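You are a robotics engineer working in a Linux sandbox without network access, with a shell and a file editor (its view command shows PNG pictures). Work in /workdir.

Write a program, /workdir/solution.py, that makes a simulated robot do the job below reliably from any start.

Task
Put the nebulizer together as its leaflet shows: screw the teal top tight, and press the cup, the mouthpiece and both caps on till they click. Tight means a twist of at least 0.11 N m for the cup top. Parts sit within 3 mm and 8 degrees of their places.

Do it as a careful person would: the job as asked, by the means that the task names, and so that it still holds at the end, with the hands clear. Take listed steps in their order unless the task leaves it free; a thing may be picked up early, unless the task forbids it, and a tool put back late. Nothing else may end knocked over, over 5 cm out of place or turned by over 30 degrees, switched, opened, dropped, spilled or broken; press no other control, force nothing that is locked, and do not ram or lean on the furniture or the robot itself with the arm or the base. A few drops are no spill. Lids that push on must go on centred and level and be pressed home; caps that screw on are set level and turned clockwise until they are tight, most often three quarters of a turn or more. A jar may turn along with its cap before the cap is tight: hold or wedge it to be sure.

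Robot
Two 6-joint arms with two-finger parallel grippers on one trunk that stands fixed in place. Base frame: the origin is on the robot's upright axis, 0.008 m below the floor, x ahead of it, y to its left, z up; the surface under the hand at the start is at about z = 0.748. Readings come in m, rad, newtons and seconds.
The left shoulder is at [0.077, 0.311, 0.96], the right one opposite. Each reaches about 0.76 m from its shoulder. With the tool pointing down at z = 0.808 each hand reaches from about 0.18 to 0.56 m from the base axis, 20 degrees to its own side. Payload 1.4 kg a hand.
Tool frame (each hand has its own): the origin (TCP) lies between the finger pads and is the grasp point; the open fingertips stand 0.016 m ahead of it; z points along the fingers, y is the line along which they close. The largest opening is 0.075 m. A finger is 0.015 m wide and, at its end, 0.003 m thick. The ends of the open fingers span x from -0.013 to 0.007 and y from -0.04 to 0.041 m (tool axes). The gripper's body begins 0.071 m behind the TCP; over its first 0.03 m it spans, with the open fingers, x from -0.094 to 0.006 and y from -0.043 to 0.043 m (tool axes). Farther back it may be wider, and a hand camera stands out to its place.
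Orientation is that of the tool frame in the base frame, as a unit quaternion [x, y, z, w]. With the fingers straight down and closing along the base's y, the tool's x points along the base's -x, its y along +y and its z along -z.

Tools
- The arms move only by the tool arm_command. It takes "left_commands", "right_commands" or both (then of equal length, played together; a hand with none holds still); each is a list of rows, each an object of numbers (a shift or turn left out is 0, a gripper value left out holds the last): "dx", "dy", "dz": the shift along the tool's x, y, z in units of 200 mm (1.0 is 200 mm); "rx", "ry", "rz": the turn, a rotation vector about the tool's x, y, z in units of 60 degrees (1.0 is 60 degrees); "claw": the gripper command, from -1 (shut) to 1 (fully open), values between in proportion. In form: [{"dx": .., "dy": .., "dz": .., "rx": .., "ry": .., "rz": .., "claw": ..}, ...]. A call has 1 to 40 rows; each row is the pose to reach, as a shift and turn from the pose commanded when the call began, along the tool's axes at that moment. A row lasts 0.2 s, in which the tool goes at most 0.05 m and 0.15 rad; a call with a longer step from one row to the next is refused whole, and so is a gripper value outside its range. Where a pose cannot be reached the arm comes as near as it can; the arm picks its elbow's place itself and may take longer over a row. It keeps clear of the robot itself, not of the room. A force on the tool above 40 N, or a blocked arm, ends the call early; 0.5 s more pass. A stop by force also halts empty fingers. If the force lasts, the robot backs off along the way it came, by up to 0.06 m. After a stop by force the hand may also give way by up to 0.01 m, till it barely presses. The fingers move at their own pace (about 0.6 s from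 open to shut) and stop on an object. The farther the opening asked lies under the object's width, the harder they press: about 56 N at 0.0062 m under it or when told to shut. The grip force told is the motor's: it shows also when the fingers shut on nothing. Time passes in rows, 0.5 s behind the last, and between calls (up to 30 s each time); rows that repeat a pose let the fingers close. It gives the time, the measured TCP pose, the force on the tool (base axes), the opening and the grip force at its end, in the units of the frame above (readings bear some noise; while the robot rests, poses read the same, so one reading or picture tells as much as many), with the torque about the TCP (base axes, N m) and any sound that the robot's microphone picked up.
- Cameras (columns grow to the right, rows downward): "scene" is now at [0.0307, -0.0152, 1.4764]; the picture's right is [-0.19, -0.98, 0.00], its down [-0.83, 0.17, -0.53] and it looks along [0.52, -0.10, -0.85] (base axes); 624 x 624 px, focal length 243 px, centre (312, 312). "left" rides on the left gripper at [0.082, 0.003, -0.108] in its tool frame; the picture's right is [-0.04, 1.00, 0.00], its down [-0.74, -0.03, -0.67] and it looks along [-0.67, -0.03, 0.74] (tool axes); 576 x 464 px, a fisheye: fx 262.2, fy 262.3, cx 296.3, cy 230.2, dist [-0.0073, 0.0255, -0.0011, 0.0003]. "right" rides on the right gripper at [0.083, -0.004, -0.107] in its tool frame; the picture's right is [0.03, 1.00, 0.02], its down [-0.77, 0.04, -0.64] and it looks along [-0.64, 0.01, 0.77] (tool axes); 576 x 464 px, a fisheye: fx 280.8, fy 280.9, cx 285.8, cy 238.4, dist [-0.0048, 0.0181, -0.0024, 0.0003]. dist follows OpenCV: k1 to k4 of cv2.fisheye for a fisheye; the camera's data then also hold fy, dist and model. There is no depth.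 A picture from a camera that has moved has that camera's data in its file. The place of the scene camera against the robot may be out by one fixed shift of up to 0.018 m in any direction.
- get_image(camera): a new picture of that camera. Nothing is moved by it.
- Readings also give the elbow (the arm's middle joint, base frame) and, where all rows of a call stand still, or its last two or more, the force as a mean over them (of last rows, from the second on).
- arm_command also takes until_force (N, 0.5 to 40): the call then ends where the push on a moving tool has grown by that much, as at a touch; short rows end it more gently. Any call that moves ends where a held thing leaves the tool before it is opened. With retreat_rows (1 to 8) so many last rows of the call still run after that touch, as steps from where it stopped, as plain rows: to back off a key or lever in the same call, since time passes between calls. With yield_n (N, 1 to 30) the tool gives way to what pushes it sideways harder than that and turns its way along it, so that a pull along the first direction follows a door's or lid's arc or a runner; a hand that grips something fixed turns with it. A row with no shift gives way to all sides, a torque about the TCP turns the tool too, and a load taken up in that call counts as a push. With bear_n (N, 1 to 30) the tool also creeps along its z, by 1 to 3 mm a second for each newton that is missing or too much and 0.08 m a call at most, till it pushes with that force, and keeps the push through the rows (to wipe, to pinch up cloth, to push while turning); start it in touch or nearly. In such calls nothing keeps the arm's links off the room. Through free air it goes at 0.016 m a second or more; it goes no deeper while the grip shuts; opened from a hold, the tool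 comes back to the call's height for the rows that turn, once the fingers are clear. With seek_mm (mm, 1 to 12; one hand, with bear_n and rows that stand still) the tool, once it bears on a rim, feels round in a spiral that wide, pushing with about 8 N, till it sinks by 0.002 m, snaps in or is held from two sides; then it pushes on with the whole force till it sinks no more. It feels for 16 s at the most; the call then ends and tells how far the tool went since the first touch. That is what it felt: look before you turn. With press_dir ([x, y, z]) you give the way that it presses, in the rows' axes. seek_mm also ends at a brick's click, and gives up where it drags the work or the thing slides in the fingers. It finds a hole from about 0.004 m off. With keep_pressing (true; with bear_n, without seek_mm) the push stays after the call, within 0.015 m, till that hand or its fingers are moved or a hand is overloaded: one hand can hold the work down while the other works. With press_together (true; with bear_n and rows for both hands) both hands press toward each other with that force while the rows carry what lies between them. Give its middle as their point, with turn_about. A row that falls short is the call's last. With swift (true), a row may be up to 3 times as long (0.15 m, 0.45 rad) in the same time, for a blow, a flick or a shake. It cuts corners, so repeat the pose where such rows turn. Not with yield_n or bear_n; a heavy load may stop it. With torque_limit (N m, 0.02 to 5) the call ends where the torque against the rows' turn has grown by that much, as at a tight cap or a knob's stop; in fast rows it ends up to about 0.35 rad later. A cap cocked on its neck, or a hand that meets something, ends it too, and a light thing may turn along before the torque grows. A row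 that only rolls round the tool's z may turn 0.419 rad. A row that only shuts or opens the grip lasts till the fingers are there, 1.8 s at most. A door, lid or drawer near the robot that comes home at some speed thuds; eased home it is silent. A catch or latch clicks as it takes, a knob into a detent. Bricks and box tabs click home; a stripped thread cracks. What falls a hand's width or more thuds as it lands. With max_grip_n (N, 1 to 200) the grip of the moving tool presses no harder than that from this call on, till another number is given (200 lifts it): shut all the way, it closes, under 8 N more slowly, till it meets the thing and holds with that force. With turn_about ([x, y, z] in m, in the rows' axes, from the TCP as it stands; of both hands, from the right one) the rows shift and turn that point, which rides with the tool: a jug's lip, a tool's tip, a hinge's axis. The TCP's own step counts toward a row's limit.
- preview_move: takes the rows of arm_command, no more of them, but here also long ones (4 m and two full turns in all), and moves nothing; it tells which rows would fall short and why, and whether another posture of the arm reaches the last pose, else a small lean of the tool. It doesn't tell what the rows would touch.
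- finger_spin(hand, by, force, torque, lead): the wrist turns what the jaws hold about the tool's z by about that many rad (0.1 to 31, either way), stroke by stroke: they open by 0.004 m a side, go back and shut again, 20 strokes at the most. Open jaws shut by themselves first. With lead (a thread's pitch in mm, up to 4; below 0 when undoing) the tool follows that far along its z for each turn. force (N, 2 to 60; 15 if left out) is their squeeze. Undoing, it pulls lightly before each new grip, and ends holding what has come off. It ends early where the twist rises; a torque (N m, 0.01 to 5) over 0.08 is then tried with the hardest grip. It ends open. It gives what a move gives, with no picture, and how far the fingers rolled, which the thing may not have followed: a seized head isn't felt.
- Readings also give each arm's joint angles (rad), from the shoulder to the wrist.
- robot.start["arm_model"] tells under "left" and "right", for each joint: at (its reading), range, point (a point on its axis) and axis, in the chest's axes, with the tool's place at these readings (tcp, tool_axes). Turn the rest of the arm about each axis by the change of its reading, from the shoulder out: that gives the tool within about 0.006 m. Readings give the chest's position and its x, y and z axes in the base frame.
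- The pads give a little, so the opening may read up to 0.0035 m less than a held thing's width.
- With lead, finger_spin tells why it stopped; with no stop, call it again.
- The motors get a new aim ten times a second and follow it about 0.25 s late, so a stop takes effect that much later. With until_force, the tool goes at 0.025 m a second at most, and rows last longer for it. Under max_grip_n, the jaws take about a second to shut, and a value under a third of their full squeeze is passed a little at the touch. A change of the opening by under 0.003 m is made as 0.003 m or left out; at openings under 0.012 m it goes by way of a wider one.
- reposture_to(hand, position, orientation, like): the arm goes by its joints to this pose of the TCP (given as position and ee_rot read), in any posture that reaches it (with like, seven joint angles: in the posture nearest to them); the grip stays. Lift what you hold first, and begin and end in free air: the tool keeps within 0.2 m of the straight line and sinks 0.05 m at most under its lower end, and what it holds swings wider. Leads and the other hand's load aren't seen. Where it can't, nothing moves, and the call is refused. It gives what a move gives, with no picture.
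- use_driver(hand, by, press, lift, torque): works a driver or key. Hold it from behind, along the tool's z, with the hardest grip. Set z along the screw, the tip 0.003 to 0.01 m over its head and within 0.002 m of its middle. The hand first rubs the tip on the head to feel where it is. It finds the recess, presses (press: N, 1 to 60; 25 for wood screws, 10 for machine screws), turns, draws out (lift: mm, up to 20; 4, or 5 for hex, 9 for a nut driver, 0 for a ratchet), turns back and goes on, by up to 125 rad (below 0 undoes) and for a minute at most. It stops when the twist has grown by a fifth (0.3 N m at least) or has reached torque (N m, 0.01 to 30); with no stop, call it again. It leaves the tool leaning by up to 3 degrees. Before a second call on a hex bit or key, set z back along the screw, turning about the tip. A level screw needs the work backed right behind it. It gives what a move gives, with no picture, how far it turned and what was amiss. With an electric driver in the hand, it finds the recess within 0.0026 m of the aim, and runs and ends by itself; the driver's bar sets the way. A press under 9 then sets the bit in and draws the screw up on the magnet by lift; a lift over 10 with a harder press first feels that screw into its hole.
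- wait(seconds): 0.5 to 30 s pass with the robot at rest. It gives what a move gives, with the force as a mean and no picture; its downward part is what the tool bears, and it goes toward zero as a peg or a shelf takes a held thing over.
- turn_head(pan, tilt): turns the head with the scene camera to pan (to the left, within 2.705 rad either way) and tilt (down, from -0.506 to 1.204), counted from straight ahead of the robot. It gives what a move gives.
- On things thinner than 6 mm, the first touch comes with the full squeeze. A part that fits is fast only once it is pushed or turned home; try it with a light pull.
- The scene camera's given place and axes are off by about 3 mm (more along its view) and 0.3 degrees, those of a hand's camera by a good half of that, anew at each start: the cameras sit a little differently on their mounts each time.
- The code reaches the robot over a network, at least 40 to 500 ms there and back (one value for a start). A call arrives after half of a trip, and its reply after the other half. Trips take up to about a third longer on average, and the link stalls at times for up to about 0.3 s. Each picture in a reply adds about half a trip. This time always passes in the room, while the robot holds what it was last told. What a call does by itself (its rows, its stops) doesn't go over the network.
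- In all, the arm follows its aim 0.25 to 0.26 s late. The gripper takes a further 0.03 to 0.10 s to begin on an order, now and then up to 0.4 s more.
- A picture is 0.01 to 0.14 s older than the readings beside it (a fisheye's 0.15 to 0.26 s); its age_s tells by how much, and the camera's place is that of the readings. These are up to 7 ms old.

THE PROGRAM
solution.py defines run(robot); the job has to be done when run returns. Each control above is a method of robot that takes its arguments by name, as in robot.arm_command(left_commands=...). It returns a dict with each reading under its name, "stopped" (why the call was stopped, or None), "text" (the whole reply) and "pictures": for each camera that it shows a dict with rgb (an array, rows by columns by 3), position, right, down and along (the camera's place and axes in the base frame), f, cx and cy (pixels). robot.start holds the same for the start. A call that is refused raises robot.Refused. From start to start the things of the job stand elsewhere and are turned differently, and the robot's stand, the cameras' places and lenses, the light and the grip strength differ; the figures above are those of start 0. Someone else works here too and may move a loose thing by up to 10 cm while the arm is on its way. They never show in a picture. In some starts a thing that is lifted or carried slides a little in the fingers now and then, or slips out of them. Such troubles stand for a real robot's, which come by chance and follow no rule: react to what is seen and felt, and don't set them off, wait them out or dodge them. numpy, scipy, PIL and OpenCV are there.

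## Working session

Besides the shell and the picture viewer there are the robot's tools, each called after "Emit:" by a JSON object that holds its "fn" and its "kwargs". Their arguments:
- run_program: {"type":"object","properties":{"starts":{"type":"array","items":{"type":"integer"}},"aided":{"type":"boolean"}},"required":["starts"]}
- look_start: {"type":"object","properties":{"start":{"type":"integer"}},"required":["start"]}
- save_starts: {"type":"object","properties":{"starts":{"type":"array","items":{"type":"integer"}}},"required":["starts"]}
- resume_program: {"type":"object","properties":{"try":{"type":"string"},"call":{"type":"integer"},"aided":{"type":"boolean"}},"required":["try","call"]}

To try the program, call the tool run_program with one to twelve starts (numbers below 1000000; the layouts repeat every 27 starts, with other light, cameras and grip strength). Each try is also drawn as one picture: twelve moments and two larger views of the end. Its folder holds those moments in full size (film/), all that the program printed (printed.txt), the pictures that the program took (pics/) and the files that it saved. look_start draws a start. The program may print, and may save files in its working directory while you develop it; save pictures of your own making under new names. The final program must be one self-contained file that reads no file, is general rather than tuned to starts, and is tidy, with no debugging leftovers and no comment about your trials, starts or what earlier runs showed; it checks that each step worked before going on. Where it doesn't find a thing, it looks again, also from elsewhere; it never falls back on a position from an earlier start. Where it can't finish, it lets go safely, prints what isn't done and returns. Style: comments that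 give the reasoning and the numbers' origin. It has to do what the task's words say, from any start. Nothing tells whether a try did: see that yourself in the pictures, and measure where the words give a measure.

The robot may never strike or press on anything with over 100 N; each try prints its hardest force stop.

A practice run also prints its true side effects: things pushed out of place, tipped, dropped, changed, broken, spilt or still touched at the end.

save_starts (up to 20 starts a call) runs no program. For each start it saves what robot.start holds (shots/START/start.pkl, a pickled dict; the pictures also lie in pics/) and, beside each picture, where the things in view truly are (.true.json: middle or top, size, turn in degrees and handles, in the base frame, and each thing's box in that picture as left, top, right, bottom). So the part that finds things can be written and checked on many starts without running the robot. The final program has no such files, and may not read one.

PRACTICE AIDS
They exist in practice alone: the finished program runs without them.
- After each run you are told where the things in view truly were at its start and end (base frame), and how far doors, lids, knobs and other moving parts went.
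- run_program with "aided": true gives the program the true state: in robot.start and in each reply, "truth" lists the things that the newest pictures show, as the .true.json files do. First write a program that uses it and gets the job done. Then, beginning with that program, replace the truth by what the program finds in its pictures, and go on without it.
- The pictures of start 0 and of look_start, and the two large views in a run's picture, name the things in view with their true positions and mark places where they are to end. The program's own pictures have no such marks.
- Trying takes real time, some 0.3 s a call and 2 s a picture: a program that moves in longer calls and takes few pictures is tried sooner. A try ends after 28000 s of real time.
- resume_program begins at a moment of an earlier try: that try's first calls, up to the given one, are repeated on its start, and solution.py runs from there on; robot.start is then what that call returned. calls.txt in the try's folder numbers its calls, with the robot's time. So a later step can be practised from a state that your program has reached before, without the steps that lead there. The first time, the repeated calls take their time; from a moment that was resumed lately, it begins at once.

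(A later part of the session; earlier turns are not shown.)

View /tmp/a.png

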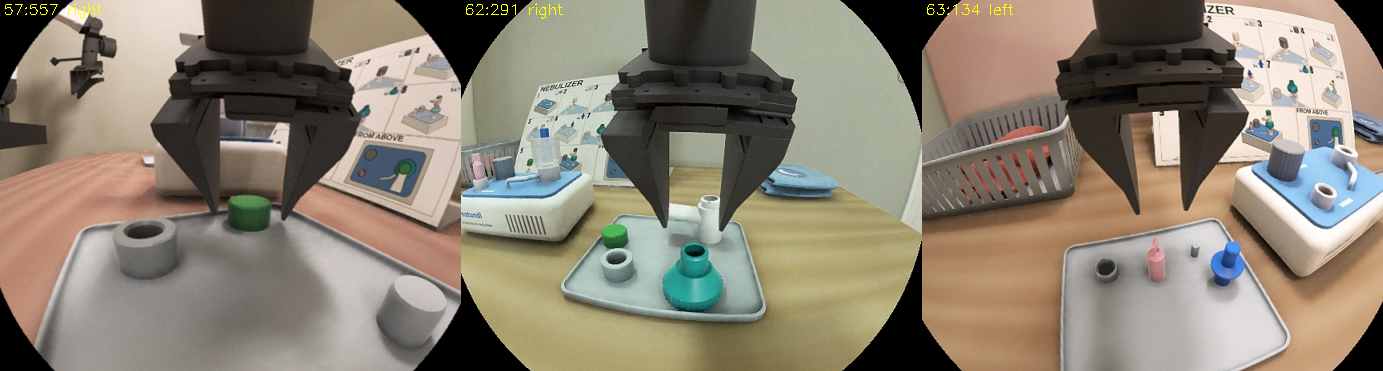

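```bash
cd /workdir; wc -l src/*.py dev/tail.py; cat src/a_base.py src/d_arm.py
```

```text
   246 src/a_base.py
   141 src/b_shapes.py
   311 src/c_vision.py
   209 src/d_arm.py
   234 src/e_bench.py
   149 src/f_moves.py
   140 src/g_survey.py
   115 src/h_plans.py
   132 src/i_hands.py
   143 src/j_fit.py
   184 src/z_run.py
    40 dev/tail.py
  2044 total
"""Assemble the nebulizer.

The arms are soft and read their own pose some millimetres and degrees wrong,
so everything is measured by fitting the outlines of known solids to edges in
the pictures. The compressor serves as the target that calibrates both arms.
One hand carries a part, the other watches from the side while it is lined up.

Lengths are in metres unless a table says mm; poses are 4 x 4 matrices.
"""
import itertools
from collections import Counter
from contextlib import suppress
from dataclasses import dataclass, replace

import cv2
import numpy as np
from numpy.linalg import inv, norm
from scipy.spatial import ConvexHull
from scipy.spatial.distance import cdist
from scipy.spatial.transform import Rotation

MM = 0.001
DEG = np.pi / 180
UP = np.array([0.0, 0.0, 1.0])


class Trouble(Exception):
    """A step did not work out; the text says why."""


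class Missing(Trouble):
    """A part is not where it was thought to be."""


class Stopped(Trouble):
    """The robot cut a move short."""


# ------------------------------------------------------------------ geometry

def unit(v):
    return v / (norm(v, axis=-1, keepdims=True) + 1e-15)


def frame(axes, origin=(0, 0, 0)):
    pose = np.eye(4)
    pose[:3, :3], pose[:3, 3] = axes, origin
    return pose


def shift(x=0.0, y=0.0, z=0.0):
    return np.array([[1, 0, 0, x], [0, 1, 0, y], [0, 0, 1, z], [0, 0, 0, 1.0]])


def rx(angle):
    c, s = np.cos(angle), np.sin(angle)
    return np.array([[1, 0, 0, 0], [0, c, -s, 0], [0, s, c, 0], [0, 0, 0, 1]])


def ry(angle):
    c, s = np.cos(angle), np.sin(angle)
    return np.array([[c, 0, s, 0], [0, 1, 0, 0], [-s, 0, c, 0], [0, 0, 0, 1]])


def rz(angle):
    c, s = np.cos(angle), np.sin(angle)
    return np.array([[c, -s, 0, 0], [s, c, 0, 0], [0, 0, 1, 0], [0, 0, 0, 1]])


def motion(six):
    """The pose for a shift and a rotation vector."""
    return frame(cv2.Rodrigues(np.array(six[3:], float))[0], six[:3])


def twist(pose):
    """The shift and rotation vector of a pose."""
    return np.r_[pose[:3, 3], Rotation.from_matrix(pose[:3, :3]).as_rotvec()]


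def carry(pose, points):
    return points @ pose[:3, :3].T + pose[:3, 3]


def blend(start, end, share):
    """The pose that share of the straight way from start to end."""
    return start @ motion(share * twist(inv(start) @ end))


def about(point, turn):
    """A turn, made about a point instead of the origin."""
    return shift(*point) @ turn @ shift(*-point)


def attitude(heading, pitch):
    """Tool pointing down, then raised by pitch toward the heading."""
    return rz(heading) @ ry(np.pi - pitch)


def bearing(v):
    return np.arctan2(v[1], v[0])


def wrap(angle):
    return (angle + np.pi) % (2 * np.pi) - np.pi


def angle_between(a, b):
    return np.arccos(np.clip(unit(a) @ unit(b), -1, 1))


def thinned(points, spacing):
    return points[np.unique((points / spacing).round(), axis=0, return_index=True)[1]]


class Link:
    """A pose on a parent link. A fit may move it; give holds the standard
    deviations (mm, then degrees) of that move along and about its own axes."""

    def __init__(self, local, parent=None, give=(0,) * 6):
        self.prior, self.parent = local, parent
        self.give = np.array(give) * np.repeat([MM, DEG], 3)
        self.moved = np.zeros(6)

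    @property
    def local(self):
        return self.prior @ motion(self.moved * self.give) if self.moved.any() else self.prior

    @property
    def pose(self):
        return self.local if self.parent is None else self.parent.pose @ self.local

    def settle(self):
        self.prior, self.moved = self.local, np.zeros(6)

    def hangs_on(self, link):
        return self is link or (self.parent is not None and self.parent.hangs_on(link))


# -------------------------------------------------------------------- solids

class Hulls:
    """A body made of convex pieces, for sight lines and clearances."""

    def __init__(self, clouds):
        planes = [np.unique(ConvexHull(c).equations.round(6), axis=0) for c in clouds]
        most = max(map(len, planes))
        self.planes = np.array([np.resize(p, (most, 4)) for p in planes], np.float32).transpose(1, 0, 2)
        self.corners = np.vstack(clouds)
        self.low, self.high = self.corners.min(0), self.corners.max(0)
        self.middle = (self.low + self.high) / 2
        self.radius = norm(self.corners - self.middle, axis=1).max()

    def sides(self, points):
        """How far the points lie outside of each plane: plane x piece x point."""
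        return self.planes[..., :3] @ points.T.astype(np.float32) + self.planes[..., 3:]

    def gap(self, points, most):
        """The clearance to the nearest of the points, counted up to most."""
        near = points[((points > self.low - most) & (points < self.high + most)).all(1)]
        return min(most, float(self.sides(near).max(0).min())) if len(near) else most

    def hides(self, points, eye, swell):
        """Which sight lines from the eye to the points cross the swollen body."""
        at_point, at_eye = self.sides(points) - swell, self.sides(eye[None]) - swell
        fall = at_point - at_eye
        crossing = at_point / np.where(fall == 0, -1e-9, fall)
        enter = np.where(fall > 0, crossing, 0).max(0)
        leave = np.where(fall > 0, 1, crossing).min(0)
        return (np.maximum(enter, 0) < np.minimum(leave, 1)).any(0)


class Solid(Hulls):
    """A body of lofts: rings of points that run from its foot over its top."""

    SPACING = 3 * MM

    def __init__(self, *lofts, creases_above=-1.0):
        edges, clouds, skin = [], [], []
        for rings in lofts:
            ahead = np.roll(rings, -1, 1)
            normal = unit(np.cross(ahead[1:] - rings[:-1], rings[1:] - ahead[:-1]))
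            rise = np.diff(rings, axis=0)
            for i in range(1, len(rise)):
                edges.append(np.stack([(rings[i] + ahead[i]) / 2, ahead[i] - rings[i],
                                       normal[i - 1], normal[i]], 1))
            for i, step in enumerate(rise):
                count = int(norm(step, axis=1).max() / self.SPACING + 0.99)
                rows = [rings[i] + step * (k + 0.5) / count for k in range(count)]
                skin += rows + [rings[i + 1]]
                height = -step.mean(0) @ normal[0].mean(0)
                if height > 0.1 * MM:
                    clouds.append(np.vstack(rings[i:i + 2]))
                    edges += [np.stack([row, step / count, np.roll(normal[i], 1, 0), normal[i]], 1)
                              for row in rows]
        super().__init__(clouds)
        edges = np.vstack(edges)
        bend = (edges[:, 2] * edges[:, 3]).sum(1)
        self.points, self.along, self.face_a, self.face_b = edges[bend < 0.9999].transpose(1, 0, 2)
        self.sharp = (bend[bend < 0.9999] < np.cos(50 * DEG)) & (self.points[:, 2] > creases_above)
        self.skin = thinned(np.vstack(skin), self.SPACING)

    def outline(self, eye):
        """The edge samples seen from the eye, and which of them are rims
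        against a background and not just creases."""
        to_eye = eye - self.points
        front_a, front_b = (to_eye * self.face_a).sum(1) > 0, (to_eye * self.face_b).sum(1) > 0
        rim = front_a != front_b
        seen = np.flatnonzero(rim | (self.sharp & front_a))
        seen = seen[~self.hides(self.points[seen], eye, -0.05 * MM)]
        return seen, rim[seen]


def turned(profile, x=0.0, y=0.0):
    """The loft of a (radius, height) profile about an upright axis."""
    angles = np.arange(32) * np.pi / 16
    return np.array([np.c_[x + r * np.cos(angles), y + r * np.sin(angles), np.full(32, z)]
                     for r, z in [(0, profile[0][1])] + list(profile)])


def slab(half_x, half_y, corner, profile):
    """The loft of a rounded rectangle with an (inset, height) profile."""
    centres, outward = [], []
    signs = np.array([(1, 1), (-1, 1), (-1, -1), (1, -1), (1, 1)])
    for k in range(4):
        angles = (k + np.r_[np.linspace(0, 1, 6), np.ones(14)]) * np.pi / 2
        outward.append(np.c_[np.cos(angles), np.sin(angles)])
        centres.append(np.r_[[signs[k]] * 5, np.linspace(signs[k], signs[k + 1], 16)[:-1]])
    centres, outward = np.vstack(centres) * [half_x - corner, half_y - corner], np.vstack(outward)
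    rings = [np.c_[centres + outward * (corner - inset), np.full(len(centres), z)] for inset, z in profile]
    return np.array([rings[0] * UP] + rings + [rings[-1] * UP])


def spout(sections):
    """The loft along -y of ellipses (distance, height, half width, half thickness).
    Each is the polygon of the same 32 tangents, so that all faces are flat."""
    angles, half = np.arange(32) * np.pi / 16, np.pi / 32
    rings = []
    for y, z, a, b in [sections[0][:2] + (0, 0)] + list(sections) + [sections[-1][:2] + (0, 0)]:
        before, after = (np.hypot(a * np.sin(angles + k), b * np.cos(angles + k)) for k in (-half, half))
        corners = ((after + before) / np.cos(half) + 1j * (after - before) / np.sin(half)) / 2 * np.exp(1j * angles)
        rings.append(np.c_[-corners.imag, np.full(32, -y), z + corners.real])
    return np.array(rings)


def box(xs, ys, zs):
    return np.array(list(itertools.product(xs, ys, zs)), float)


# ------------------------------------------------------------------ the arms

class Arm:
    """One arm's geometry, its readings, and its rows of commands."""

    # From the robot's arm model, reduced to a planar arm with a two-axis wrist.
    UPPER, FORE, KINK, WRIST = 0.264, np.hypot(0.06, 0.245), np.arctan2(0.06, 0.245), 0.074
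    TOOL = shift(0.044, 0, 0.1664)
    LOWEST = np.array([-2.58, -1.53, 0.42, -1.53, 0.04, -2.05])
    HIGHEST = np.array([3.01, 2.05, 3.05, 1.53, 3.10, 2.05])
    USUAL = np.array([0.3, 0.7, 1.3, 0.7, 1.57, 0])
    # Joint stiffness in N m/rad, from pressing on the table.
    STIFFNESS = np.array([80, 80, 80, 12, 12, 12])
    NIMBLE = np.array([0.2, 0.5, 0.5, 1, 1, 0.3])
    # Why the tool is not where it is read, as standard deviations: each joint's
    # offset, sag and gain, then the poses of the arm's base and of the hand.
    ERRORS = np.r_[0.015, 0.02, 0.02, 0.04, 0.03, 0.04, [0.03] * 3, [0.1] * 3, [0.006] * 6,
                   [0.003] * 3, [0.005] * 3, [0.002] * 3, [0.004] * 3]

    def __init__(self, robot, side):
        self.robot, self.side = robot, side
        self.mirror = 1 if side == "right" else -1
        self.base = shift(0.06, -0.3 * self.mirror, 0.96)
        self.correct_by(np.zeros(len(self.ERRORS)))
        self.note(robot.start)
        self.sent = self.read
        self.lens = View(robot.start["pictures"][side])
        self.mount = inv(self.read) @ self.lens.told
        self.held = None        # a Thing whose link is its pose in the tool's axes
        self.hold = None        # how the fingers are shut on a part, if they are
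        self.in_step = False    # whether sent is what the robot takes as commanded
        self.trim = np.eye(4)   # what the last picture added to the calibration hereabouts
        self.heard = ""
        self.grey = np.log([200.0] * 3)
        self.calibrated = False
        self.shapes = {}

    def note(self, reply):
        axes = Rotation.from_quat(reply[self.side + "_ee_rot"]).as_matrix()
        self.read = frame(axes, reply[self.side + "_position"])
        self.opening = reply[self.side + "_gripper_width"]
        self.angles = reply[self.side + "_joint angles"]
        self.torque = reply[self.side + "_torque"]
        self.force = np.array(reply.get(self.side + "_mean force", reply[self.side + "_contact_force"]))  #DEV

    def chain(self, q):
        """The poses of the elbow, of the wrist's two bends and of the tool."""
        elbow = self.base @ rz(self.mirror * q[0]) @ shift(0.02) @ ry(q[1]) @ shift(z=self.UPPER)
        wrist = elbow @ ry(q[2] - self.KINK) @ shift(z=self.FORE)
        hand = wrist @ ry(q[3] + self.KINK) @ shift(z=self.WRIST)
        return elbow, wrist, hand, hand @ rx(self.mirror * (q[4] - np.pi / 2)) @ rz(self.mirror * q[5]) @ self.TOOL

    def forward(self, q):
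        return self.chain(q)[3]

    def inverse(self, pose):
        """The joint angles for a pose; a stretched elbow where it is too far."""
        wrist = carry(pose, -self.TOOL[:3, 3]) - self.base[:3, 3]
        swing = bearing(wrist)
        rest = rz(-swing) @ pose
        lean = np.arctan2(rest[0, 2], rest[2, 2]) % (2 * np.pi)
        rest = ry(-lean) @ rest
        out = np.hypot(wrist[0], wrist[1]) - 0.02 - self.WRIST * np.sin(lean)
        up = wrist[2] - self.WRIST * np.cos(lean)
        cosine = (out ** 2 + up ** 2 - self.UPPER ** 2 - self.FORE ** 2) / (2 * self.UPPER * self.FORE)
        elbow = np.arccos(min(1, max(-1, cosine)))
        shoulder = np.arctan2(out, up) - np.arctan2(self.FORE * np.sin(elbow), self.UPPER + self.FORE * np.cos(elbow))
        return np.array([self.mirror * swing, shoulder, elbow + self.KINK, lean - shoulder - elbow - self.KINK,
                         np.pi / 2 + self.mirror * np.arctan2(-rest[1, 2], rest[2, 2]),
                         self.mirror * np.arctan2(-rest[0, 1], rest[0, 0])])

    def jacobian(self, q, point):
        """How a point of the tool moves with each joint."""
        here = carry(self.forward(q), point)
        return np.array([carry(self.forward(q + 1e-5 * step), point) - here for step in np.eye(6)]).T / 1e-5

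    def true(self, read, errors=None):
        """Where the tool is when it is read at this pose."""
        offset, sag, gain, base, hand = (self.errors if errors is None else errors).reshape(5, 6)
        q = self.inverse(read)
        lever = self.jacobian(q, np.array([-0.04, 0, -0.13]))[2]
        bent = self.forward(q + offset + sag * lever + gain * (q - self.USUAL))
        return self.base @ motion(base) @ inv(self.base) @ bent @ motion(hand) @ inv(self.forward(q)) @ read

    def reading_for(self, pose):
        read = pose
        for _ in range(3):
            read = pose @ inv(self.trim @ self.true(read)) @ read
        return read

    @property
    def pose(self):
        return self.trim @ self.true(self.read)

    def correct_by(self, errors):
        self.errors = errors
        self.stance = self.base @ motion(errors[18:24]) @ inv(self.base)

    def joints(self, pose):
        """Roughly what the joints read at a true pose."""
        return self.inverse(inv(self.stance) @ pose) - self.errors[:6]

    def pose_of(self, joints):
        return self.stance @ self.forward(joints + self.errors[:6])

    def ease(self, pose):
        """How far the joints stay from their ends at a true pose; below 0 it is out of reach."""
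        q = self.joints(pose)
        return min((q - self.LOWEST).min(), (self.HIGHEST - q).min())

    def within_reach(self, pose):
        """The pose with its fingers raised outward just enough to be reached, or None."""
        outward = rz(bearing((pose - self.base)[:2, 3]))
        leaned = (about(pose[:3, 3], outward @ ry(-lean * DEG) @ inv(outward)) @ pose for lean in range(0, 60, 2))
        return next((pose for pose in leaned if self.ease(pose) > 0.05), None)

    def shape(self, opening, camera=True):
        """The hand, with a skin of points about a centimetre apart."""
        key = round(opening / MM), camera
        if key not in self.shapes:
            pieces = finger_pieces(key[0] * MM) + body_pieces() + camera * camera_pieces(self.mount)
            shares = np.linspace(0, 1, 9)[:, None, None, None]
            self.shapes[key] = Hulls(pieces)
            self.shapes[key].skin = thinned(np.vstack([(shares * piece + (1 - shares) * piece[:, None]).reshape(-1, 3)
                                                       for piece in pieces]), 0.01)
        return self.shapes[key]

    def sweep(self, poses, opening):
        """Points on the hand, and points along the forearm and the wrist, at these poses."""
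        bends = np.array([self.chain(self.joints(pose)) for pose in poses])[..., :3, 3]
        limb = np.vstack([*np.linspace(bends[:, 0], bends[:, 1], 6), bends[:, 2]])
        return np.vstack([carry(pose, self.shape(opening).skin) for pose in poses]), carry(self.stance, limb)

    def play(self, commands, opening=None, pace=1.0, **options):
        """Send commands in the readings' terms, in rows of at most 40 mm and
        0.12 rad times the pace."""
        steps = []
        for start, end in zip([self.sent] + commands, commands):
            move = twist(inv(start) @ end)
            count = 1 + int(max(norm(move[:3]) / 0.04, norm(move[3:]) / 0.12) / pace)
            steps += [blend(start, end, (k + 1) / count) for k in range(count)]
        claw = {} if opening is None else {"claw": float(np.clip(2 * opening / WIDEST - 1, -1, 1))}
        for first in range(0, len(steps), 40):
            rows = [dict(zip(("dx", "dy", "dz", "rx", "ry", "rz"),
                             map(float, twist(inv(self.sent) @ step) / np.repeat([0.2, 60 * DEG], 3))), **claw)
                    for step in steps[first:first + 40]]
            reply = self.robot.arm_command(**{self.side + "_commands": rows}, **options)
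            self.sent = steps[first:first + 40][-1]
            self.note(reply)
            self.heard += reply["text"]
            if reply["stopped"] or "as far as the arm can" in reply["text"]:
                self.sent, self.in_step = self.read, False
                raise Stopped(f"the {self.side} hand was stopped: {reply['stopped'] or 'out of reach'}")
            if self.held and self.opening < 0.4 * self.hold.width:
                raise Trouble(f"the {self.held.name} has slipped out of the fingers")

    def reposture(self, read):
        """An absolute move, which also brings the commanded pose into step."""
        quaternion = Rotation.from_matrix(read[:3, :3]).as_quat()
        self.note(self.robot.reposture_to(hand=self.side, position=read[:3, 3].tolist(), orientation=quaternion.tolist(),
                                          like=list(self.angles)))
        self.sent, self.in_step = read, True

    @property
    def point(self):
        """What has to arrive, in the tool's axes: the foot of a held part, or else the TCP."""
        return self.held.pose[:3, 3] if self.held else np.zeros(3)

    def miss(self, goal):
        return carry(goal, self.point) - carry(self.pose, self.point)

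    def wound(self, angles):
        """The last command with its joints turned further by these angles."""
        q = self.inverse(self.sent)
        return self.forward(q + angles) @ inv(self.forward(q)) @ self.sent

    def sidestep(self, across):
        """The command for a small level shift. The wrist does most of it: the
        big joints stick, and have play that their readings do not show."""
        slope = self.jacobian(self.inverse(self.read), self.point) * self.NIMBLE
        return self.wound(self.NIMBLE * (np.linalg.pinv(slope) @ np.r_[across, 0]))

    def settle(self, goal, across=1.0 * MM, upright=1.5 * MM, tries=8):
        """Friction leaves the tool off its command, so correct until it is there."""
        for _ in range(tries):
            miss = self.miss(goal)
            if norm(miss[:2]) > 4 * MM or norm(twist(inv(goal) @ self.pose)[3:]) > 2 * DEG:
                command = shift(z=-0.3 * miss[2]) @ self.reading_for(goal) @ inv(self.read) @ self.sent
            elif norm(miss[:2]) > across or abs(miss[2]) > upright:
                command = shift(z=0.7 * miss[2] * (abs(miss[2]) > upright)) @ self.sidestep(0.8 * miss[:2])
            else:
                return
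            # Free of contact the tool trails by 10 mm at the most.
            if norm((self.sent - self.read)[:3, 3]) > 0.025:
                raise Trouble(f"the {self.side} hand is held up by something")
            self.play([command], pace=0.2)

    def pushing(self, newtons, point):
        """The command that adds a straight downward push at a point of the tool.
        A merely lower command would also push outward, as the wrist is soft."""
        return self.wound(-newtons * self.jacobian(self.inverse(self.read), point)[2] / self.STIFFNESS)

    def grip(self, newtons):
        self.play([self.sent] * 5, 0.0, max_grip_n=float(newtons))

    def open(self, opening):
        self.play([self.sent] * 2, opening)
```

```bash
cd /workdir; cat src/f_moves.py src/h_plans.py
```

```text
# ------------------------------------------------------------- getting about

ROOM = 0.018        # kept around a travelling hand, which trails its command by up to 10 mm
LIMB = 0.08         # the robot refuses to bring its wrists' axes closer than twice this


class Mover(Bench):
    """Moves the hands among the things, and to where their cameras see."""

    def obstacles(self, *but):
        return np.vstack([carry(thing.pose, thing.solid.skin) for thing in self.all_but(*but)])

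    def clearance(self, arm, pose, opening, cloud, held=None, most=ROOM):
        """The room around a hand and what it holds, counted up to most."""
        gap = most
        for solid, place in [(arm.shape(opening), pose)] + ([(held.solid, pose @ held.pose)] if held else []):
            x, _, z = carry(place, solid.corners).T
            # The shelf that carries the arms ends at x = 0.16, its top at z = 0.9.
            gap = min(solid.gap(carry(inv(place), cloud), gap), z.min() - TABLE, np.maximum(x - 0.16, z - 0.9).min())
        return gap

    @staticmethod
    def elbow_room(one, other):
        """The room that the forearms and wrists of two sweeps leave each other."""
        (hand, limb), (other_hand, other_limb) = one, other
        return min(cdist(limb, other_limb).min() - LIMB, cdist(limb, other_hand).min(), cdist(hand, other_limb).min()) - LIMB

    def route(self, arm, goal, opening, beside):
        """The lowest way to a pose that keeps its room, with the other hand at
        the pose beside: up, across and down."""
        other, start = self.other(arm), arm.pose
        neighbour = other.sweep([beside], other.opening)
        cloud = np.vstack([self.obstacles(), neighbour[0]])

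        def room(pose):
            return min(self.elbow_room(arm.sweep([pose], opening), neighbour),
                       *(self.clearance(arm, pose, width, cloud, arm.held) for width in {opening, arm.opening}))

        def climb(end, top):
            heights = np.arange(top, end[2, 3] + 0.01, -0.025)[::-1]
            poses = [end] + [arm.within_reach(shift(z=height - end[2, 3]) @ end) for height in heights]
            return [arm.joints(pose) for pose in poses if pose is not None]

        ends = [(end[:3, 3], room(end)) for end in (start, goal)]
        best = (np.inf, None)
        for top in min(start[2, 3], goal[2, 3]) + np.arange(0, 0.33, 0.025):
            joints = climb(start, top) + climb(goal, top)[::-1]
            way = [arm.pose_of(q) for a, b in zip(joints, joints[1:])
                   for q in np.linspace(a, b, 2 + int(abs((b - a) * [1, 1, 0.7, 0.6, 0.6, 0.4]).max() / 0.025))[1:]]
            # Near its ends a way cannot have more room than they do.
            lack = max(min(ROOM, *(gap - 2 * MM + 0.25 * norm(pose[:2, 3] - at[:2]) for at, gap in ends)) - room(pose)
                       for pose in way)
            best = min(best, (lack, way), key=lambda pair: pair[0])
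            if lack < 0.5 * MM:
                break
        if best[0] > 10 * MM:
            raise Trouble(f"the {arm.side} hand has no free way")
        return best[1][::-2][::-1]

    def travel(self, arm, goal, opening=None):
        if norm((goal - arm.pose)[:2, 3]) > 0.03:
            arm.trim = np.eye(4)
        way = self.route(arm, goal, opening or arm.opening, self.other(arm).pose)
        arm.play([arm.reading_for(pose) for pose in way + way[-1:]], opening)

    def withdraw(self, arm):
        """Draw a hand out from among things: upward, backward or between, whichever has most room."""
        cloud, here = self.obstacles(), arm.pose

        def room(way):
            poses = [shift(*share * way) @ here for share in (0.15, 0.3, 0.5, 0.75, 1)]
            gaps = [self.clearance(arm, pose, arm.opening, cloud, arm.held) for pose in poses]
            return min(gaps) + 0.1 * np.mean(gaps) - (arm.ease(poses[-1]) < 0.05)

        ways = [0.05 * unit(up * UP - (1 - up) * here[:3, 2]) for up in ((1,) if arm.held else (1, 0.5, 0))]
        arm.play([shift(*max(ways, key=room)) @ arm.sent], pace=0.25)

    def viewpoint(self, arm, points, heading, slope, distance, way=()):
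        """A tool pose from which the camera sees the points, as nearly as can be
        along this heading, down this slope and from this far, and that leaves
        the other hand its way."""
        other, lens, middle = self.other(arm), arm.lens, points.mean(0)
        way = [other.pose, *way]
        neighbour = other.sweep(way, WIDEST)
        cloud = np.vstack([self.obstacles(), thinned(neighbour[0], 0.01)])
        options = sorted(itertools.product(range(-60, 61, 15), (0, -10, 10, 20, -20), (1, 1.15, 1.3, 1.5, 1.8),
                                           (27, 18, 35), (0, -15, 15, -30, 30)), key=self.detour)
        best = (np.inf, None)
        for option in options:
            if self.detour(option) > best[0]:
                break
            swing, steeper, farther, below, aside = option
            along = attitude(heading + swing * DEG, np.pi / 2 - slope - steeper * DEG)
            # The camera looks 42 degrees higher than the fingers point.
            pose = rz(aside * DEG) @ along @ ry((42 - below) * DEG)
            pose[:3, 3] = middle - distance * farther * along[:3, 2] - pose[:3, :3] @ arm.mount[:3, 3]
            if arm.ease(pose) < 0.15:
                continue
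            lens.link = Link(pose @ arm.mount)
            lens.blockers = [(Thing(arm.side, arm.shape(WIDEST, camera=False), Link(pose)), 3 * MM),
                             (Thing(other.side, other.shape(other.opening), Link(way[-1])), 0)]
            cost = self.detour(option) + 6 * (1 - lens.shows(points).mean())
            if (cost < best[0] and self.clearance(arm, pose, WIDEST, cloud, most=0.04) > 0.035
                    and self.elbow_room(arm.sweep([pose], WIDEST), neighbour) > 0.03):
                best = (cost, pose)
        if best[1] is None:
            raise Trouble(f"the {arm.side} camera cannot get a view")
        return best[1]

    @staticmethod
    def detour(option):
        swing, steeper, farther, below, aside = option
        return abs(swing) / 40 + abs(steeper) / 30 + 2 * (farther - 1) + abs(below - 27) / 60 + abs(aside) / 100

    def look(self, arm):
        view = self.picture(arm)
        view.registered = self.register(view)
        return view

    def look_at(self, arm, points, heading, slope, distance):
        self.travel(arm, self.viewpoint(arm, points, heading, slope, distance), WIDEST)
        return self.look(arm)

    def facing(self, arm, point):
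        return bearing(point[:2] - arm.base[:2, 3])

    def parking(self, arm):
        return shift(0.26, -0.42 * arm.mirror, 0.98) @ attitude(0, 0)

    def park(self, arm):
        if norm((arm.pose - self.parking(arm))[:3, 3]) > 0.05:
            self.travel(arm, self.parking(arm))

    def calibrate(self, arm, postures=4):
        """Look at the compressor in differing postures; True if most of the looks found it."""
        views = []
        for swing, slope, distance in ((0, 40, 0.33), (-35, 35, 0.26), (35, 45, 0.26), (0, 25, 0.33))[:postures]:
            points = carry(self.compressor.pose, self.compressor.solid.skin[::40])
            views.append(self.look_at(arm, points, self.facing(arm, points.mean(0)) + swing * DEG, slope * DEG, distance))
        return 2 * sum(view.registered is True for view in views) > postures

    def overview(self, arm, centre, radius, swings):
        """Views of a patch of the table from several sides."""
        self.park(self.other(arm))
        points = at_height(grid(centre, radius, radius / 3).reshape(-1, 2), TABLE + 0.02)
        return [self.look_at(arm, points, self.facing(arm, centre) + swing * DEG, 55 * DEG, 0.17 + 1.2 * radius)
                for swing in swings]


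# ------------------------------------------------------------ choosing a grasp

SPREAD = 0.016      # the fingers pass a part this much wider than it is
RELEASE = 0.008     # and open this much wider to let go


@dataclass
class Hold:
    """One way to hold a part."""
    arm: Arm
    pinch: np.ndarray   # on the part's axis between the pads, with y along their closing line
    pitch: float        # of the fingers against that axis
    width: float        # of the part there
    cost: float
    roughly: bool = False   # fit to set the part in its place, but not to make it fast

    @property
    def grasp(self):
        """The tool in the part's axes. The part's axis runs through the middle
        of the pads and leaves them at the fingertips."""
        return self.pinch @ attitude(0, self.pitch) @ shift((1 + 4 * np.sin(self.pitch)) * MM, 0, -7 * MM)


class Planner(Surveyor):
    """Weighs all grasps of both hands by reach, room and hold."""

    def holds(self, arm, name):
        """Each height and pitch at which the pads get a fair hold."""
        for radius, low, high in np.array(KINDS[name].grips) * self.scale * MM:
            wall = np.outer(np.arange(low, high, 0.5 * MM), UP)
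            for height, pitch in itertools.product(np.arange(low + 3.5 * MM, high + 6 * MM, 2.5 * MM), range(-175, 176, 7)):
                hold = Hold(arm, shift(z=height), pitch * DEG, 2 * radius, 0.0)
                x, _, z = carry(inv(hold.grasp), wall).T / MM
                touching = 0.5 * np.sum((abs(z) < 15) & (x < 6) & (x > 0.75 * z - 17))
                if touching >= 4:
                    yield replace(hold, cost=12 / touching)

    def awkwardness(self, arm, pose, lift, opening, cloud):
        """A cost that grows as things near the hand, and as the joints near
        their ends at this pose or when lifted from it."""
        ease = min(arm.ease(pose), arm.ease(shift(z=lift) @ pose)) if pose[2, 2] < 0 else 0
        if ease < 0.1:
            return np.inf
        gap = self.clearance(arm, pose, opening, cloud, most=8 * MM)
        if gap < 1 * MM:
            return np.inf
        return 0.25 / min(ease, 0.6) + 4 * MM / gap + 0.3 * abs(arm.joints(pose)[5]) + 2 * (1 + pose[2, 2])

    def putting(self, name, hold, grasp, target, cloud):
        """The cost of arriving at a target, for each spin."""
        lift = KINDS[name].entry * MM + 0.035
        return np.array([self.awkwardness(hold.arm, target @ spin @ grasp, lift, hold.width + RELEASE, cloud) for spin in SPINS])

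    def snagging(self, name, hold, grasp):
        """A cost for fingers that shut close to a wider piece of the part: they would turn it."""
        skin = self.solids[name].skin
        wider = skin[norm(skin[:, :2], axis=1) > hold.width / 2 + 0.7 * MM]
        gap = hold.arm.shape(hold.width).gap(carry(inv(grasp), wider), 6 * MM)
        return 3 * MM / gap if gap > 1 * MM else np.inf

    def leeway(self, name, roughly):
        """The spins by which a part may arrive turned: any for a round part, and
        up to a quarter turn for the mouthpiece if it is to be taken anew there."""
        return range(24) if not KINDS[name].spout else range(-6, 7) if roughly else [0]

    def plan(self, name, pose, target, roughly=False):
        """The best hold to take a part from a pose to a target, or None."""
        cloud, best = self.obstacles(name), None
        near = [cloud[norm(cloud - end[:3, 3], axis=1) < 0.22] for end in (pose, target)]
        for hold in itertools.chain(*(self.holds(arm, name) for arm in self.arms)):
            grasp = hold.grasp
            taking = np.array([self.awkwardness(hold.arm, pose @ spin @ grasp, 0.06, hold.width + SPREAD, near[0]) for spin in SPINS])
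            for k in np.flatnonzero(taking < np.inf):
                taking[k] += hold.cost + self.snagging(name, hold, SPINS[k] @ grasp)
            least = best.cost if best else np.inf
            if taking.min() < least:
                putting = self.putting(name, hold, grasp, target, near[1])
                costs = taking + np.min([np.roll(putting, k) for k in self.leeway(name, roughly)], 0)
                if costs.min() < least:
                    best = replace(hold, pinch=SPINS[costs.argmin()] @ hold.pinch, cost=costs.min(), roughly=roughly)
        return best

    def best_spin(self, arm, target):
        """How the held part is best turned about its axis at a target."""
        name = arm.held.name
        costs = self.putting(name, arm.hold, inv(arm.held.pose), target, self.obstacles())
        best = min(self.leeway(name, arm.hold.roughly), key=lambda k: costs[k])
        return SPINS[best] if costs[best] < np.inf else None

    def plan_home(self, name, pose):
        """A part that lies can only be held sidelong, which is no hold to press
        or screw with. It is set in its place first and then taken from above."""
        roughly = pose[2, 2] < 0.8
        return self.plan(name, pose, self.home(name, roughly), roughly)

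    def lay_bys(self, name, arm):
        """Poses in which a part can rest on a bare place of the table near an arm."""
        cloud = self.obstacles(name)[:, :2]
        spot = max(itertools.product(np.arange(0.33, 0.5, 0.02), np.arange(-0.4, 0.4, 0.02)),
                   key=lambda at: min(norm(cloud - at, axis=1).min(), 0.11) - 0.1 * abs(at[1] + 0.1 * arm.mirror))
        # The mouthpiece and the cup stand too shakily.
        tilts = [tilt for tilt in (0,) * (KINDS[name].height < 50) + KINDS[name].rests if tilt != 180]
        return [shift(*spot) @ rest for tilt in tilts for rest in self.rests(name, [tilt], TABLE)[::4]]

    def plan_detour(self, name):
        """(cost, hold, pose) to put a part down so that it can be taken home from there."""
        part, ways = self.things[name], [(np.inf, None, None)]
        for between in self.lay_bys(name, self.arms[int(part.middle[1] < 0)]):
            first = self.plan(name, part.pose, between)
            second = first and self.plan_home(name, between)
            if second:
                ways.append((max(first.cost, second.cost) + 0.3 * min(first.cost, second.cost), first, between))
        return min(ways, key=lambda way: way[0])
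```

```bash
cd /workdir; cat src/i_hands.py src/j_fit.py
```

```text
# ------------------------------------------------------- taking and leaving parts

IN_HAND = np.array([2, 0.4, 2, 1, 4, 5])        # the pads leave a part free to slide and pitch, and to roll
AT_REST = np.array([1.5, 1.5, 0.5, 1, 1, 3])
MOUNTED = np.array([0.5, 0.5, 1.5, 1, 1, 3])


class Handler(Planner):
    """Takes parts, measures them and lets them down."""

    def measure(self, arm, part, watched=False, slack=1):
        """Fit the hand and a part to a new picture, and to one of the other hand
        if that is watching. Returns the evidence for the part."""
        views = [self.picture(each) for each in (arm, self.other(arm))[:1 + watched]]
        local, at_home = part.link.local, watched or self.mounted(part.name)
        spun = [1] * 5 + [bool(KINDS[part.name].spout)]
        if part is arm.held:
            pivot = Link(local @ arm.hold.pinch, views[0].tool, IN_HAND * spun * [slack, 1, slack, 1, slack, slack])
        else:
            pivot = Link(shift(*carry(local, part.solid.middle)), part.link.parent, MOUNTED * spun if at_home else AT_REST)
        twin = Thing(part.name, part.solid, Link(inv(pivot.local) @ local, pivot))
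        if part is arm.held and part.name == "air filter":
            twin.solid = squashed_filter(self.scale, arm.hold.pinch, arm.opening / arm.hold.width + 0.03)
        others = self.all_but(part.name) + [twin]
        marks = [thing for thing in self.all_but(part.name, *TRAYS)
                 if (self.mounted(thing.name) if at_home else norm(thing.middle - twin.middle) < 0.3)]
        for view in views:
            view.tool.give = 2 * view.tool.give
            standing = marks + [twin] * (part is not arm.held)
            snap(view.tool, [view], standing, others, 16)
            refine([view.tool], [view], standing, others)
        line = Outline(views[-1], self.compressor, others)
        if line.share > 0.3 and line.support() < 0.4:
            raise Trouble("the compressor is no longer where it was")
        if watched:
            views[1].blockers[1][0].link = views[0].tool
        follow(pivot, views, twin, others, 12 * slack + 4)
        refine([view.tool for view in views] + [pivot] + [thing.link for thing in marks if thing.link.give.any()],
               views, marks + [twin], others)
        part.link.settle()
        part.link.prior = pivot.local @ twin.link.local
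        for view in views:
            view.arm.trim = view.tool.pose @ inv(view.arm.true(view.read))
        dbg('ms', np.array([self.evidence(twin, [v]) for v in views] + [line.support()]), *[(v.tool.moved[:3] * 3).round(1) for v in views], (pivot.moved * pivot.give / np.repeat([MM, DEG], 3)).round(1), own(twin, self), tru(part.name, self))
        draw(views, [twin] + marks, others, twin)
        return self.evidence(twin, views)

    def track(self, arm, watched=False):
        """Measure the held part, and search wider if it has slid in the fingers."""
        part = arm.held
        if self.measure(arm, part, watched) < FOUND and self.measure(arm, part, watched, slack=3) < GONE:
            raise Trouble(f"the {part.name} is not to be made out in the fingers")

    def shut_on(self, hold, part, newtons):
        arm = hold.arm
        arm.hold = hold
        arm.grip(newtons)
        dbg('grip', arm.opening * 1e3, hold.width * 1e3, LOG.log[-1][2][arm.side + '_gripper_force'])
        # The foam filter gives a quarter of its width.
        if not 0.55 * hold.width < arm.opening < hold.width + 2.5 * MM:
            raise Missing(f"the fingers missed the {part.name}")

    def take_hold(self, hold, part, newtons):
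        """Come down on a part from above, looking at it on the way, and grip it."""
        arm = hold.arm
        above = carry(part.pose, part.solid.skin)[:, 2].max() + 0.03 - (part.pose @ hold.grasp)[2, 3]
        self.park(self.other(arm))
        self.travel(arm, shift(z=above) @ part.pose @ hold.grasp, hold.width + SPREAD)
        for shares in ((0.6, 0.3, 0), (0,)):
            if self.measure(arm, part) < GONE:
                raise Missing(f"the {part.name} is no longer where it was")
            for share in shares:
                arm.settle(shift(z=share * above) @ part.pose @ hold.grasp, (1.2 + share) * MM, (1.2 + 10 * share) * MM)
        self.shut_on(hold, part, newtons)

    def pick(self, hold, part):
        arm = hold.arm
        self.take_hold(hold, part, KINDS[part.name].squeeze)
        # The pads have brought the part's axis into their middle plane.
        pinch = inv(arm.pose) @ part.pose @ hold.pinch
        pinch = shift(pinch[0, 3], 0, pinch[2, 3]) @ ry(np.arctan2(pinch[0, 2], pinch[2, 2]))
        part.link = Link(pinch @ inv(hold.pinch))
        arm.held = self.things.pop(part.name)
        self.withdraw(arm)
        self.track(arm)

    def lower(self, arm, goal, entry, enough):
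        """Let the held part down toward a goal, past a rim at entry above it.
        Where it stays higher than enough, rub it about with a push of a few
        newtons until it drops in."""
        stalled, rubs = 0.0, 0
        for _ in range(40):
            miss = arm.miss(goal)
            height = -miss[2]
            if height < 1.5 * MM or (stalled > 8 * MM and (height < enough or rubs == 3)):
                break
            if stalled > 8 * MM:
                rubs, step = rubs + 1, 0.0
                turns = np.linspace(0, 6 * np.pi, 30)
                circles = (1.5 + rubs) * MM * np.sin(turns / 6)[:, None] * np.c_[np.cos(turns), np.sin(turns)]
                arm.play([arm.sidestep(miss[:2] + circle) for circle in circles])
            else:
                near_rim = abs(height - entry - 1.5 * MM) < 2.5 * MM
                step = 0.0 if near_rim and norm(miss[:2]) > 1.0 * MM else 2 * MM if height > entry - 3 * MM else min(4 * MM, height)
                arm.play([shift(z=-step) @ arm.sidestep(0.7 * miss[:2] * (norm(miss[:2]) > 0.4 * MM))])
            stalled = max(0.0, stalled + step - 1.3 * (height + arm.miss(goal)[2]))
        dbg('lowered', _, 'rubs', rubs, 'stalled', stalled * 1e3, arm.miss(goal) * 1e3, tru(arm.held.name, self))
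        # Ease off, or the hand would jump when the fingers open.
        arm.play([shift(z=stalled) @ arm.sent])

    def let_go(self, arm):
        arm.held = arm.hold = None
        arm.open(arm.opening + RELEASE + 4 * MM)
        self.withdraw(arm)

    def set_down(self, arm, poses):
        """Put the held part on the table, in the first of these poses that the hand reaches."""
        part = arm.held
        for pose in poses:
            spin = self.best_spin(arm, pose)
            if spin is not None:
                self.park(self.other(arm))
                self.travel(arm, shift(z=0.03) @ pose @ spin @ inv(part.pose))
                self.measure(arm, part)
                # Aim 5 mm too low, so that it is the table that ends the move.
                self.lower(arm, shift(z=-5 * MM) @ pose @ spin @ inv(part.pose), -0.01, 0.05)
                part.link, part.evidence = Link(arm.pose @ part.pose), 0.0
                self.things[part.name] = part
                return self.let_go(arm)
        raise Trouble(f"the {part.name} cannot be put down")


# ---------------------------------------------------------------- fitting parts

HOVER = 0.025       # a part arrives this far over what takes it
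LEAD = 3 * MM       # of the cup's thread, which takes two turns and a half
TIGHT_SEAT = 110.6  # the height in mm of the cup top's foot when it is tight
TWIST = 0.14        # N m beyond the joints' friction: a quarter over the 0.11 that is asked
# Grip times width. The pads slip at about 0.6 of it, 0.33 N m, which spares the thread.
SCREW_GRIP = 0.55


class Fitter(Handler):
    """Puts the parts in their places and makes them fast."""

    def offset(self, part, pose):
        """How far a part at this pose is from home: sideways, upward, and turned."""
        at = inv(self.home(part.name)) @ pose
        turn = norm(twist(at)[3:]) if KINDS[part.name].spout else angle_between(at[:3, 2], UP)
        return norm(carry(at, UP * part.solid.middle[2])[:2]), at[2, 3], turn

    def mount(self, part, pose):
        """Count a part as sitting on the compressor from now on."""
        part.link = Link(inv(self.compressor.pose) @ pose, self.compressor.link, MOUNTED)
        self.things[part.name] = part

    def post_watcher(self, arm, tool, point, distance):
        """Have the other hand look at a point across this hand's own line of sight."""
        watcher = self.other(arm)
        facing, sight = self.facing(watcher, point), bearing(point[:2] - (tool @ arm.mount)[:2, 3])
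        swing = min((wrap(sight + side * 80 * DEG - facing) for side in (1, -1)), key=abs)
        points = point + box((-0.025, 0.025), (-0.025, 0.025), (-0.03, 0, 0.02))
        way = self.route(arm, shift(z=HOVER) @ tool, arm.opening, self.parking(watcher)) + [tool]
        before = self.compressor.pose
        self.travel(watcher, self.viewpoint(watcher, points, facing + swing, 20 * DEG, distance, way), WIDEST)
        if self.look(watcher).registered is False or norm((self.compressor.pose - before)[:2, 3]) > 0.01:
            raise Trouble("the compressor is no longer where it was")

    def insert(self, arm, spin, attempt):
        """Carry the held part over its place, line it up and let it down. The fingers stay on it."""
        part, kind = arm.held, KINDS[arm.held.name]
        entry = kind.entry * self.scale * MM

        def tool_at(height):
            return shift(z=height) @ self.home(part.name) @ spin @ inv(part.pose)

        # A new attempt is watched from a new place, in case the view was at fault.
        self.post_watcher(arm, tool_at(entry), self.home(part.name)[:3, 3] + entry * UP, 0.22 + 0.03 * attempt)
        self.track(arm)
        self.travel(arm, tool_at(entry + HOVER))
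        for height, across in ((0.012, 1.5), (0.005, 0.8)):
            self.track(arm, watched=True)
            arm.settle(tool_at(entry + height), across * MM, 2.5 * MM)
        self.track(arm, watched=True)
        enough = min(kind.bind * self.scale + 3, (kind.bind + kind.entry) * self.scale / 2) * MM
        arm.heard = ""
        self.lower(arm, tool_at(0), entry, enough)
        self.measure(arm, part, watched=True)
        aside, above, turn = self.offset(part, arm.pose @ part.pose @ inv(spin))
        if "snap" not in arm.heard and (aside > 3 * MM or above > enough + 1 * MM or turn > 8 * DEG):
            raise Trouble(f"the {part.name} has not gone into its place")
        self.mount(part, shift(z=max(above, 0)) @ self.home(part.name) @ spin)
        arm.held = None

    def press(self, arm, part):
        """Push harder and harder until it clicks. A fit takes up to 25 N, and
        the joints' friction swallows about a sixth of the push."""
        rest = arm.sent
        for _ in range(8):
            if "snap" in arm.heard:
                break
            arm.play([arm.pushing(5, carry(inv(arm.pose), part.pose[:3, 3]))] * 2, pace=0.25)
            dbg('p', _ * 5 + 5, (arm.read - rest)[:3, 3] * 1e3, arm.force)
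        arm.play([rest], pace=0.5)
        part.link.prior[2, 3] = KINDS[part.name].seat * self.scale * MM
        return "snap" in arm.heard

    def swing_range(self, hold, top):
        """How far the hand can swing about the cup's axis, clockwise and the other way."""
        cloud = self.obstacles(*(name for name, kind in KINDS.items() if kind.socket == CUP_SOCKET))

        def free(angle):
            pose = top.pose @ rz(angle) @ hold.grasp
            return hold.arm.ease(pose) > 0.2 and self.clearance(hold.arm, pose, hold.width + SPREAD, cloud) > 0.012

        return [max(itertools.takewhile(free, way * np.arange(0, 76, 5) * DEG), key=abs, default=0.0) for way in (-1, 1)]

    def swing_of(self, hold, top):
        return bearing((inv(top.pose) @ hold.arm.pose @ inv(hold.grasp))[:2, 0])

    def stroke(self, hold, top, end):
        """Turn the gripped top until the hand is swung to end or the twist stops it.
        Returns the angle turned, and whether it was stopped."""
        arm, start, stopped = hold.arm, self.swing_of(hold, top), False
        angles = np.linspace(0, end - start, 2 + int(abs(end - start) / (4 * DEG)))[1:]
        # 4 mm too low bears on the thread with about 2 N.
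        arc = [shift(z=-4 * MM) @ arm.reading_for(about(top.pose[:3, 3], rz(angle)) @ arm.pose) for angle in angles]
        try:
            arm.play(arc + arc[-1:], torque_limit=TWIST)
        except Stopped:
            stopped = True
        angle = self.swing_of(hold, top) - start
        top.link.prior = shift(z=LEAD * angle / (2 * np.pi)) @ top.link.prior
        dbg('stroke', start / DEG, angle / DEG, stopped, 'T', arm.torque, 'F', arm.force, 'w', arm.opening * 1e3)
        return angle, stopped

    def regrip(self, hold, top, swing):
        """Open, swing the hand back about the top, measure both and grip again."""
        arm = hold.arm
        arm.open(hold.width + SPREAD)
        dbg('opened', twist(inv(arm.sent) @ arm.read) * np.repeat([1e3, 1 / DEG], 3))
        arc = [arm.reading_for(shift(z=3 * MM) @ top.pose @ rz(angle) @ hold.grasp)
               for angle in np.linspace(self.swing_of(hold, top), swing, 25)]
        arm.play(arc + arc[-1:])
        dbg('swung', twist(inv(arm.sent) @ arm.read) * np.repeat([1e3, 1 / DEG], 3))
        if self.measure(arm, top) < GONE:
            raise Missing(f"the {top.name} is no longer where it was")
        arm.settle(top.pose @ rz(swing) @ hold.grasp, 1.5 * MM, 1.5 * MM)
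        self.shut_on(hold, top, SCREW_GRIP / hold.width)

    def screw(self, arm, top):
        """Turn the top clockwise, stroke by stroke, until the twist stops two
        strokes in a row. The hand cannot reach it straight from above, so it
        swings about the cup's axis instead of its own."""
        hold, total, stops = arm.hold, 0.0, 0
        self.park(self.other(arm))
        last, first = self.swing_range(hold, top)
        self.shut_on(hold, top, SCREW_GRIP / hold.width)
        for _ in range(40):
            angle, stopped = self.stroke(hold, top, last)
            total, stops = total - angle, stops + 1 if stopped else 0
            if (stops > 1 and -angle < 30 * DEG) or total > 9 * np.pi:
                break
            self.regrip(hold, top, first)
        if stops and top.link.local[2, 3] < (TIGHT_SEAT * self.scale + 2.5) * MM:
            return
        # Stiff too high up, it is cocked on its thread: take it off for a new start.
        total = 2 * np.pi * ((KINDS[top.name].seat * self.scale * MM - top.link.local[2, 3]) / LEAD + 0.4)
        for _ in range(int(total / max(first - last, 0.5)) + 1):
            self.regrip(hold, top, last)
            self.stroke(hold, top, first)
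        top.fix()
        raise Trouble(f"the {top.name} has not run down its thread")
```

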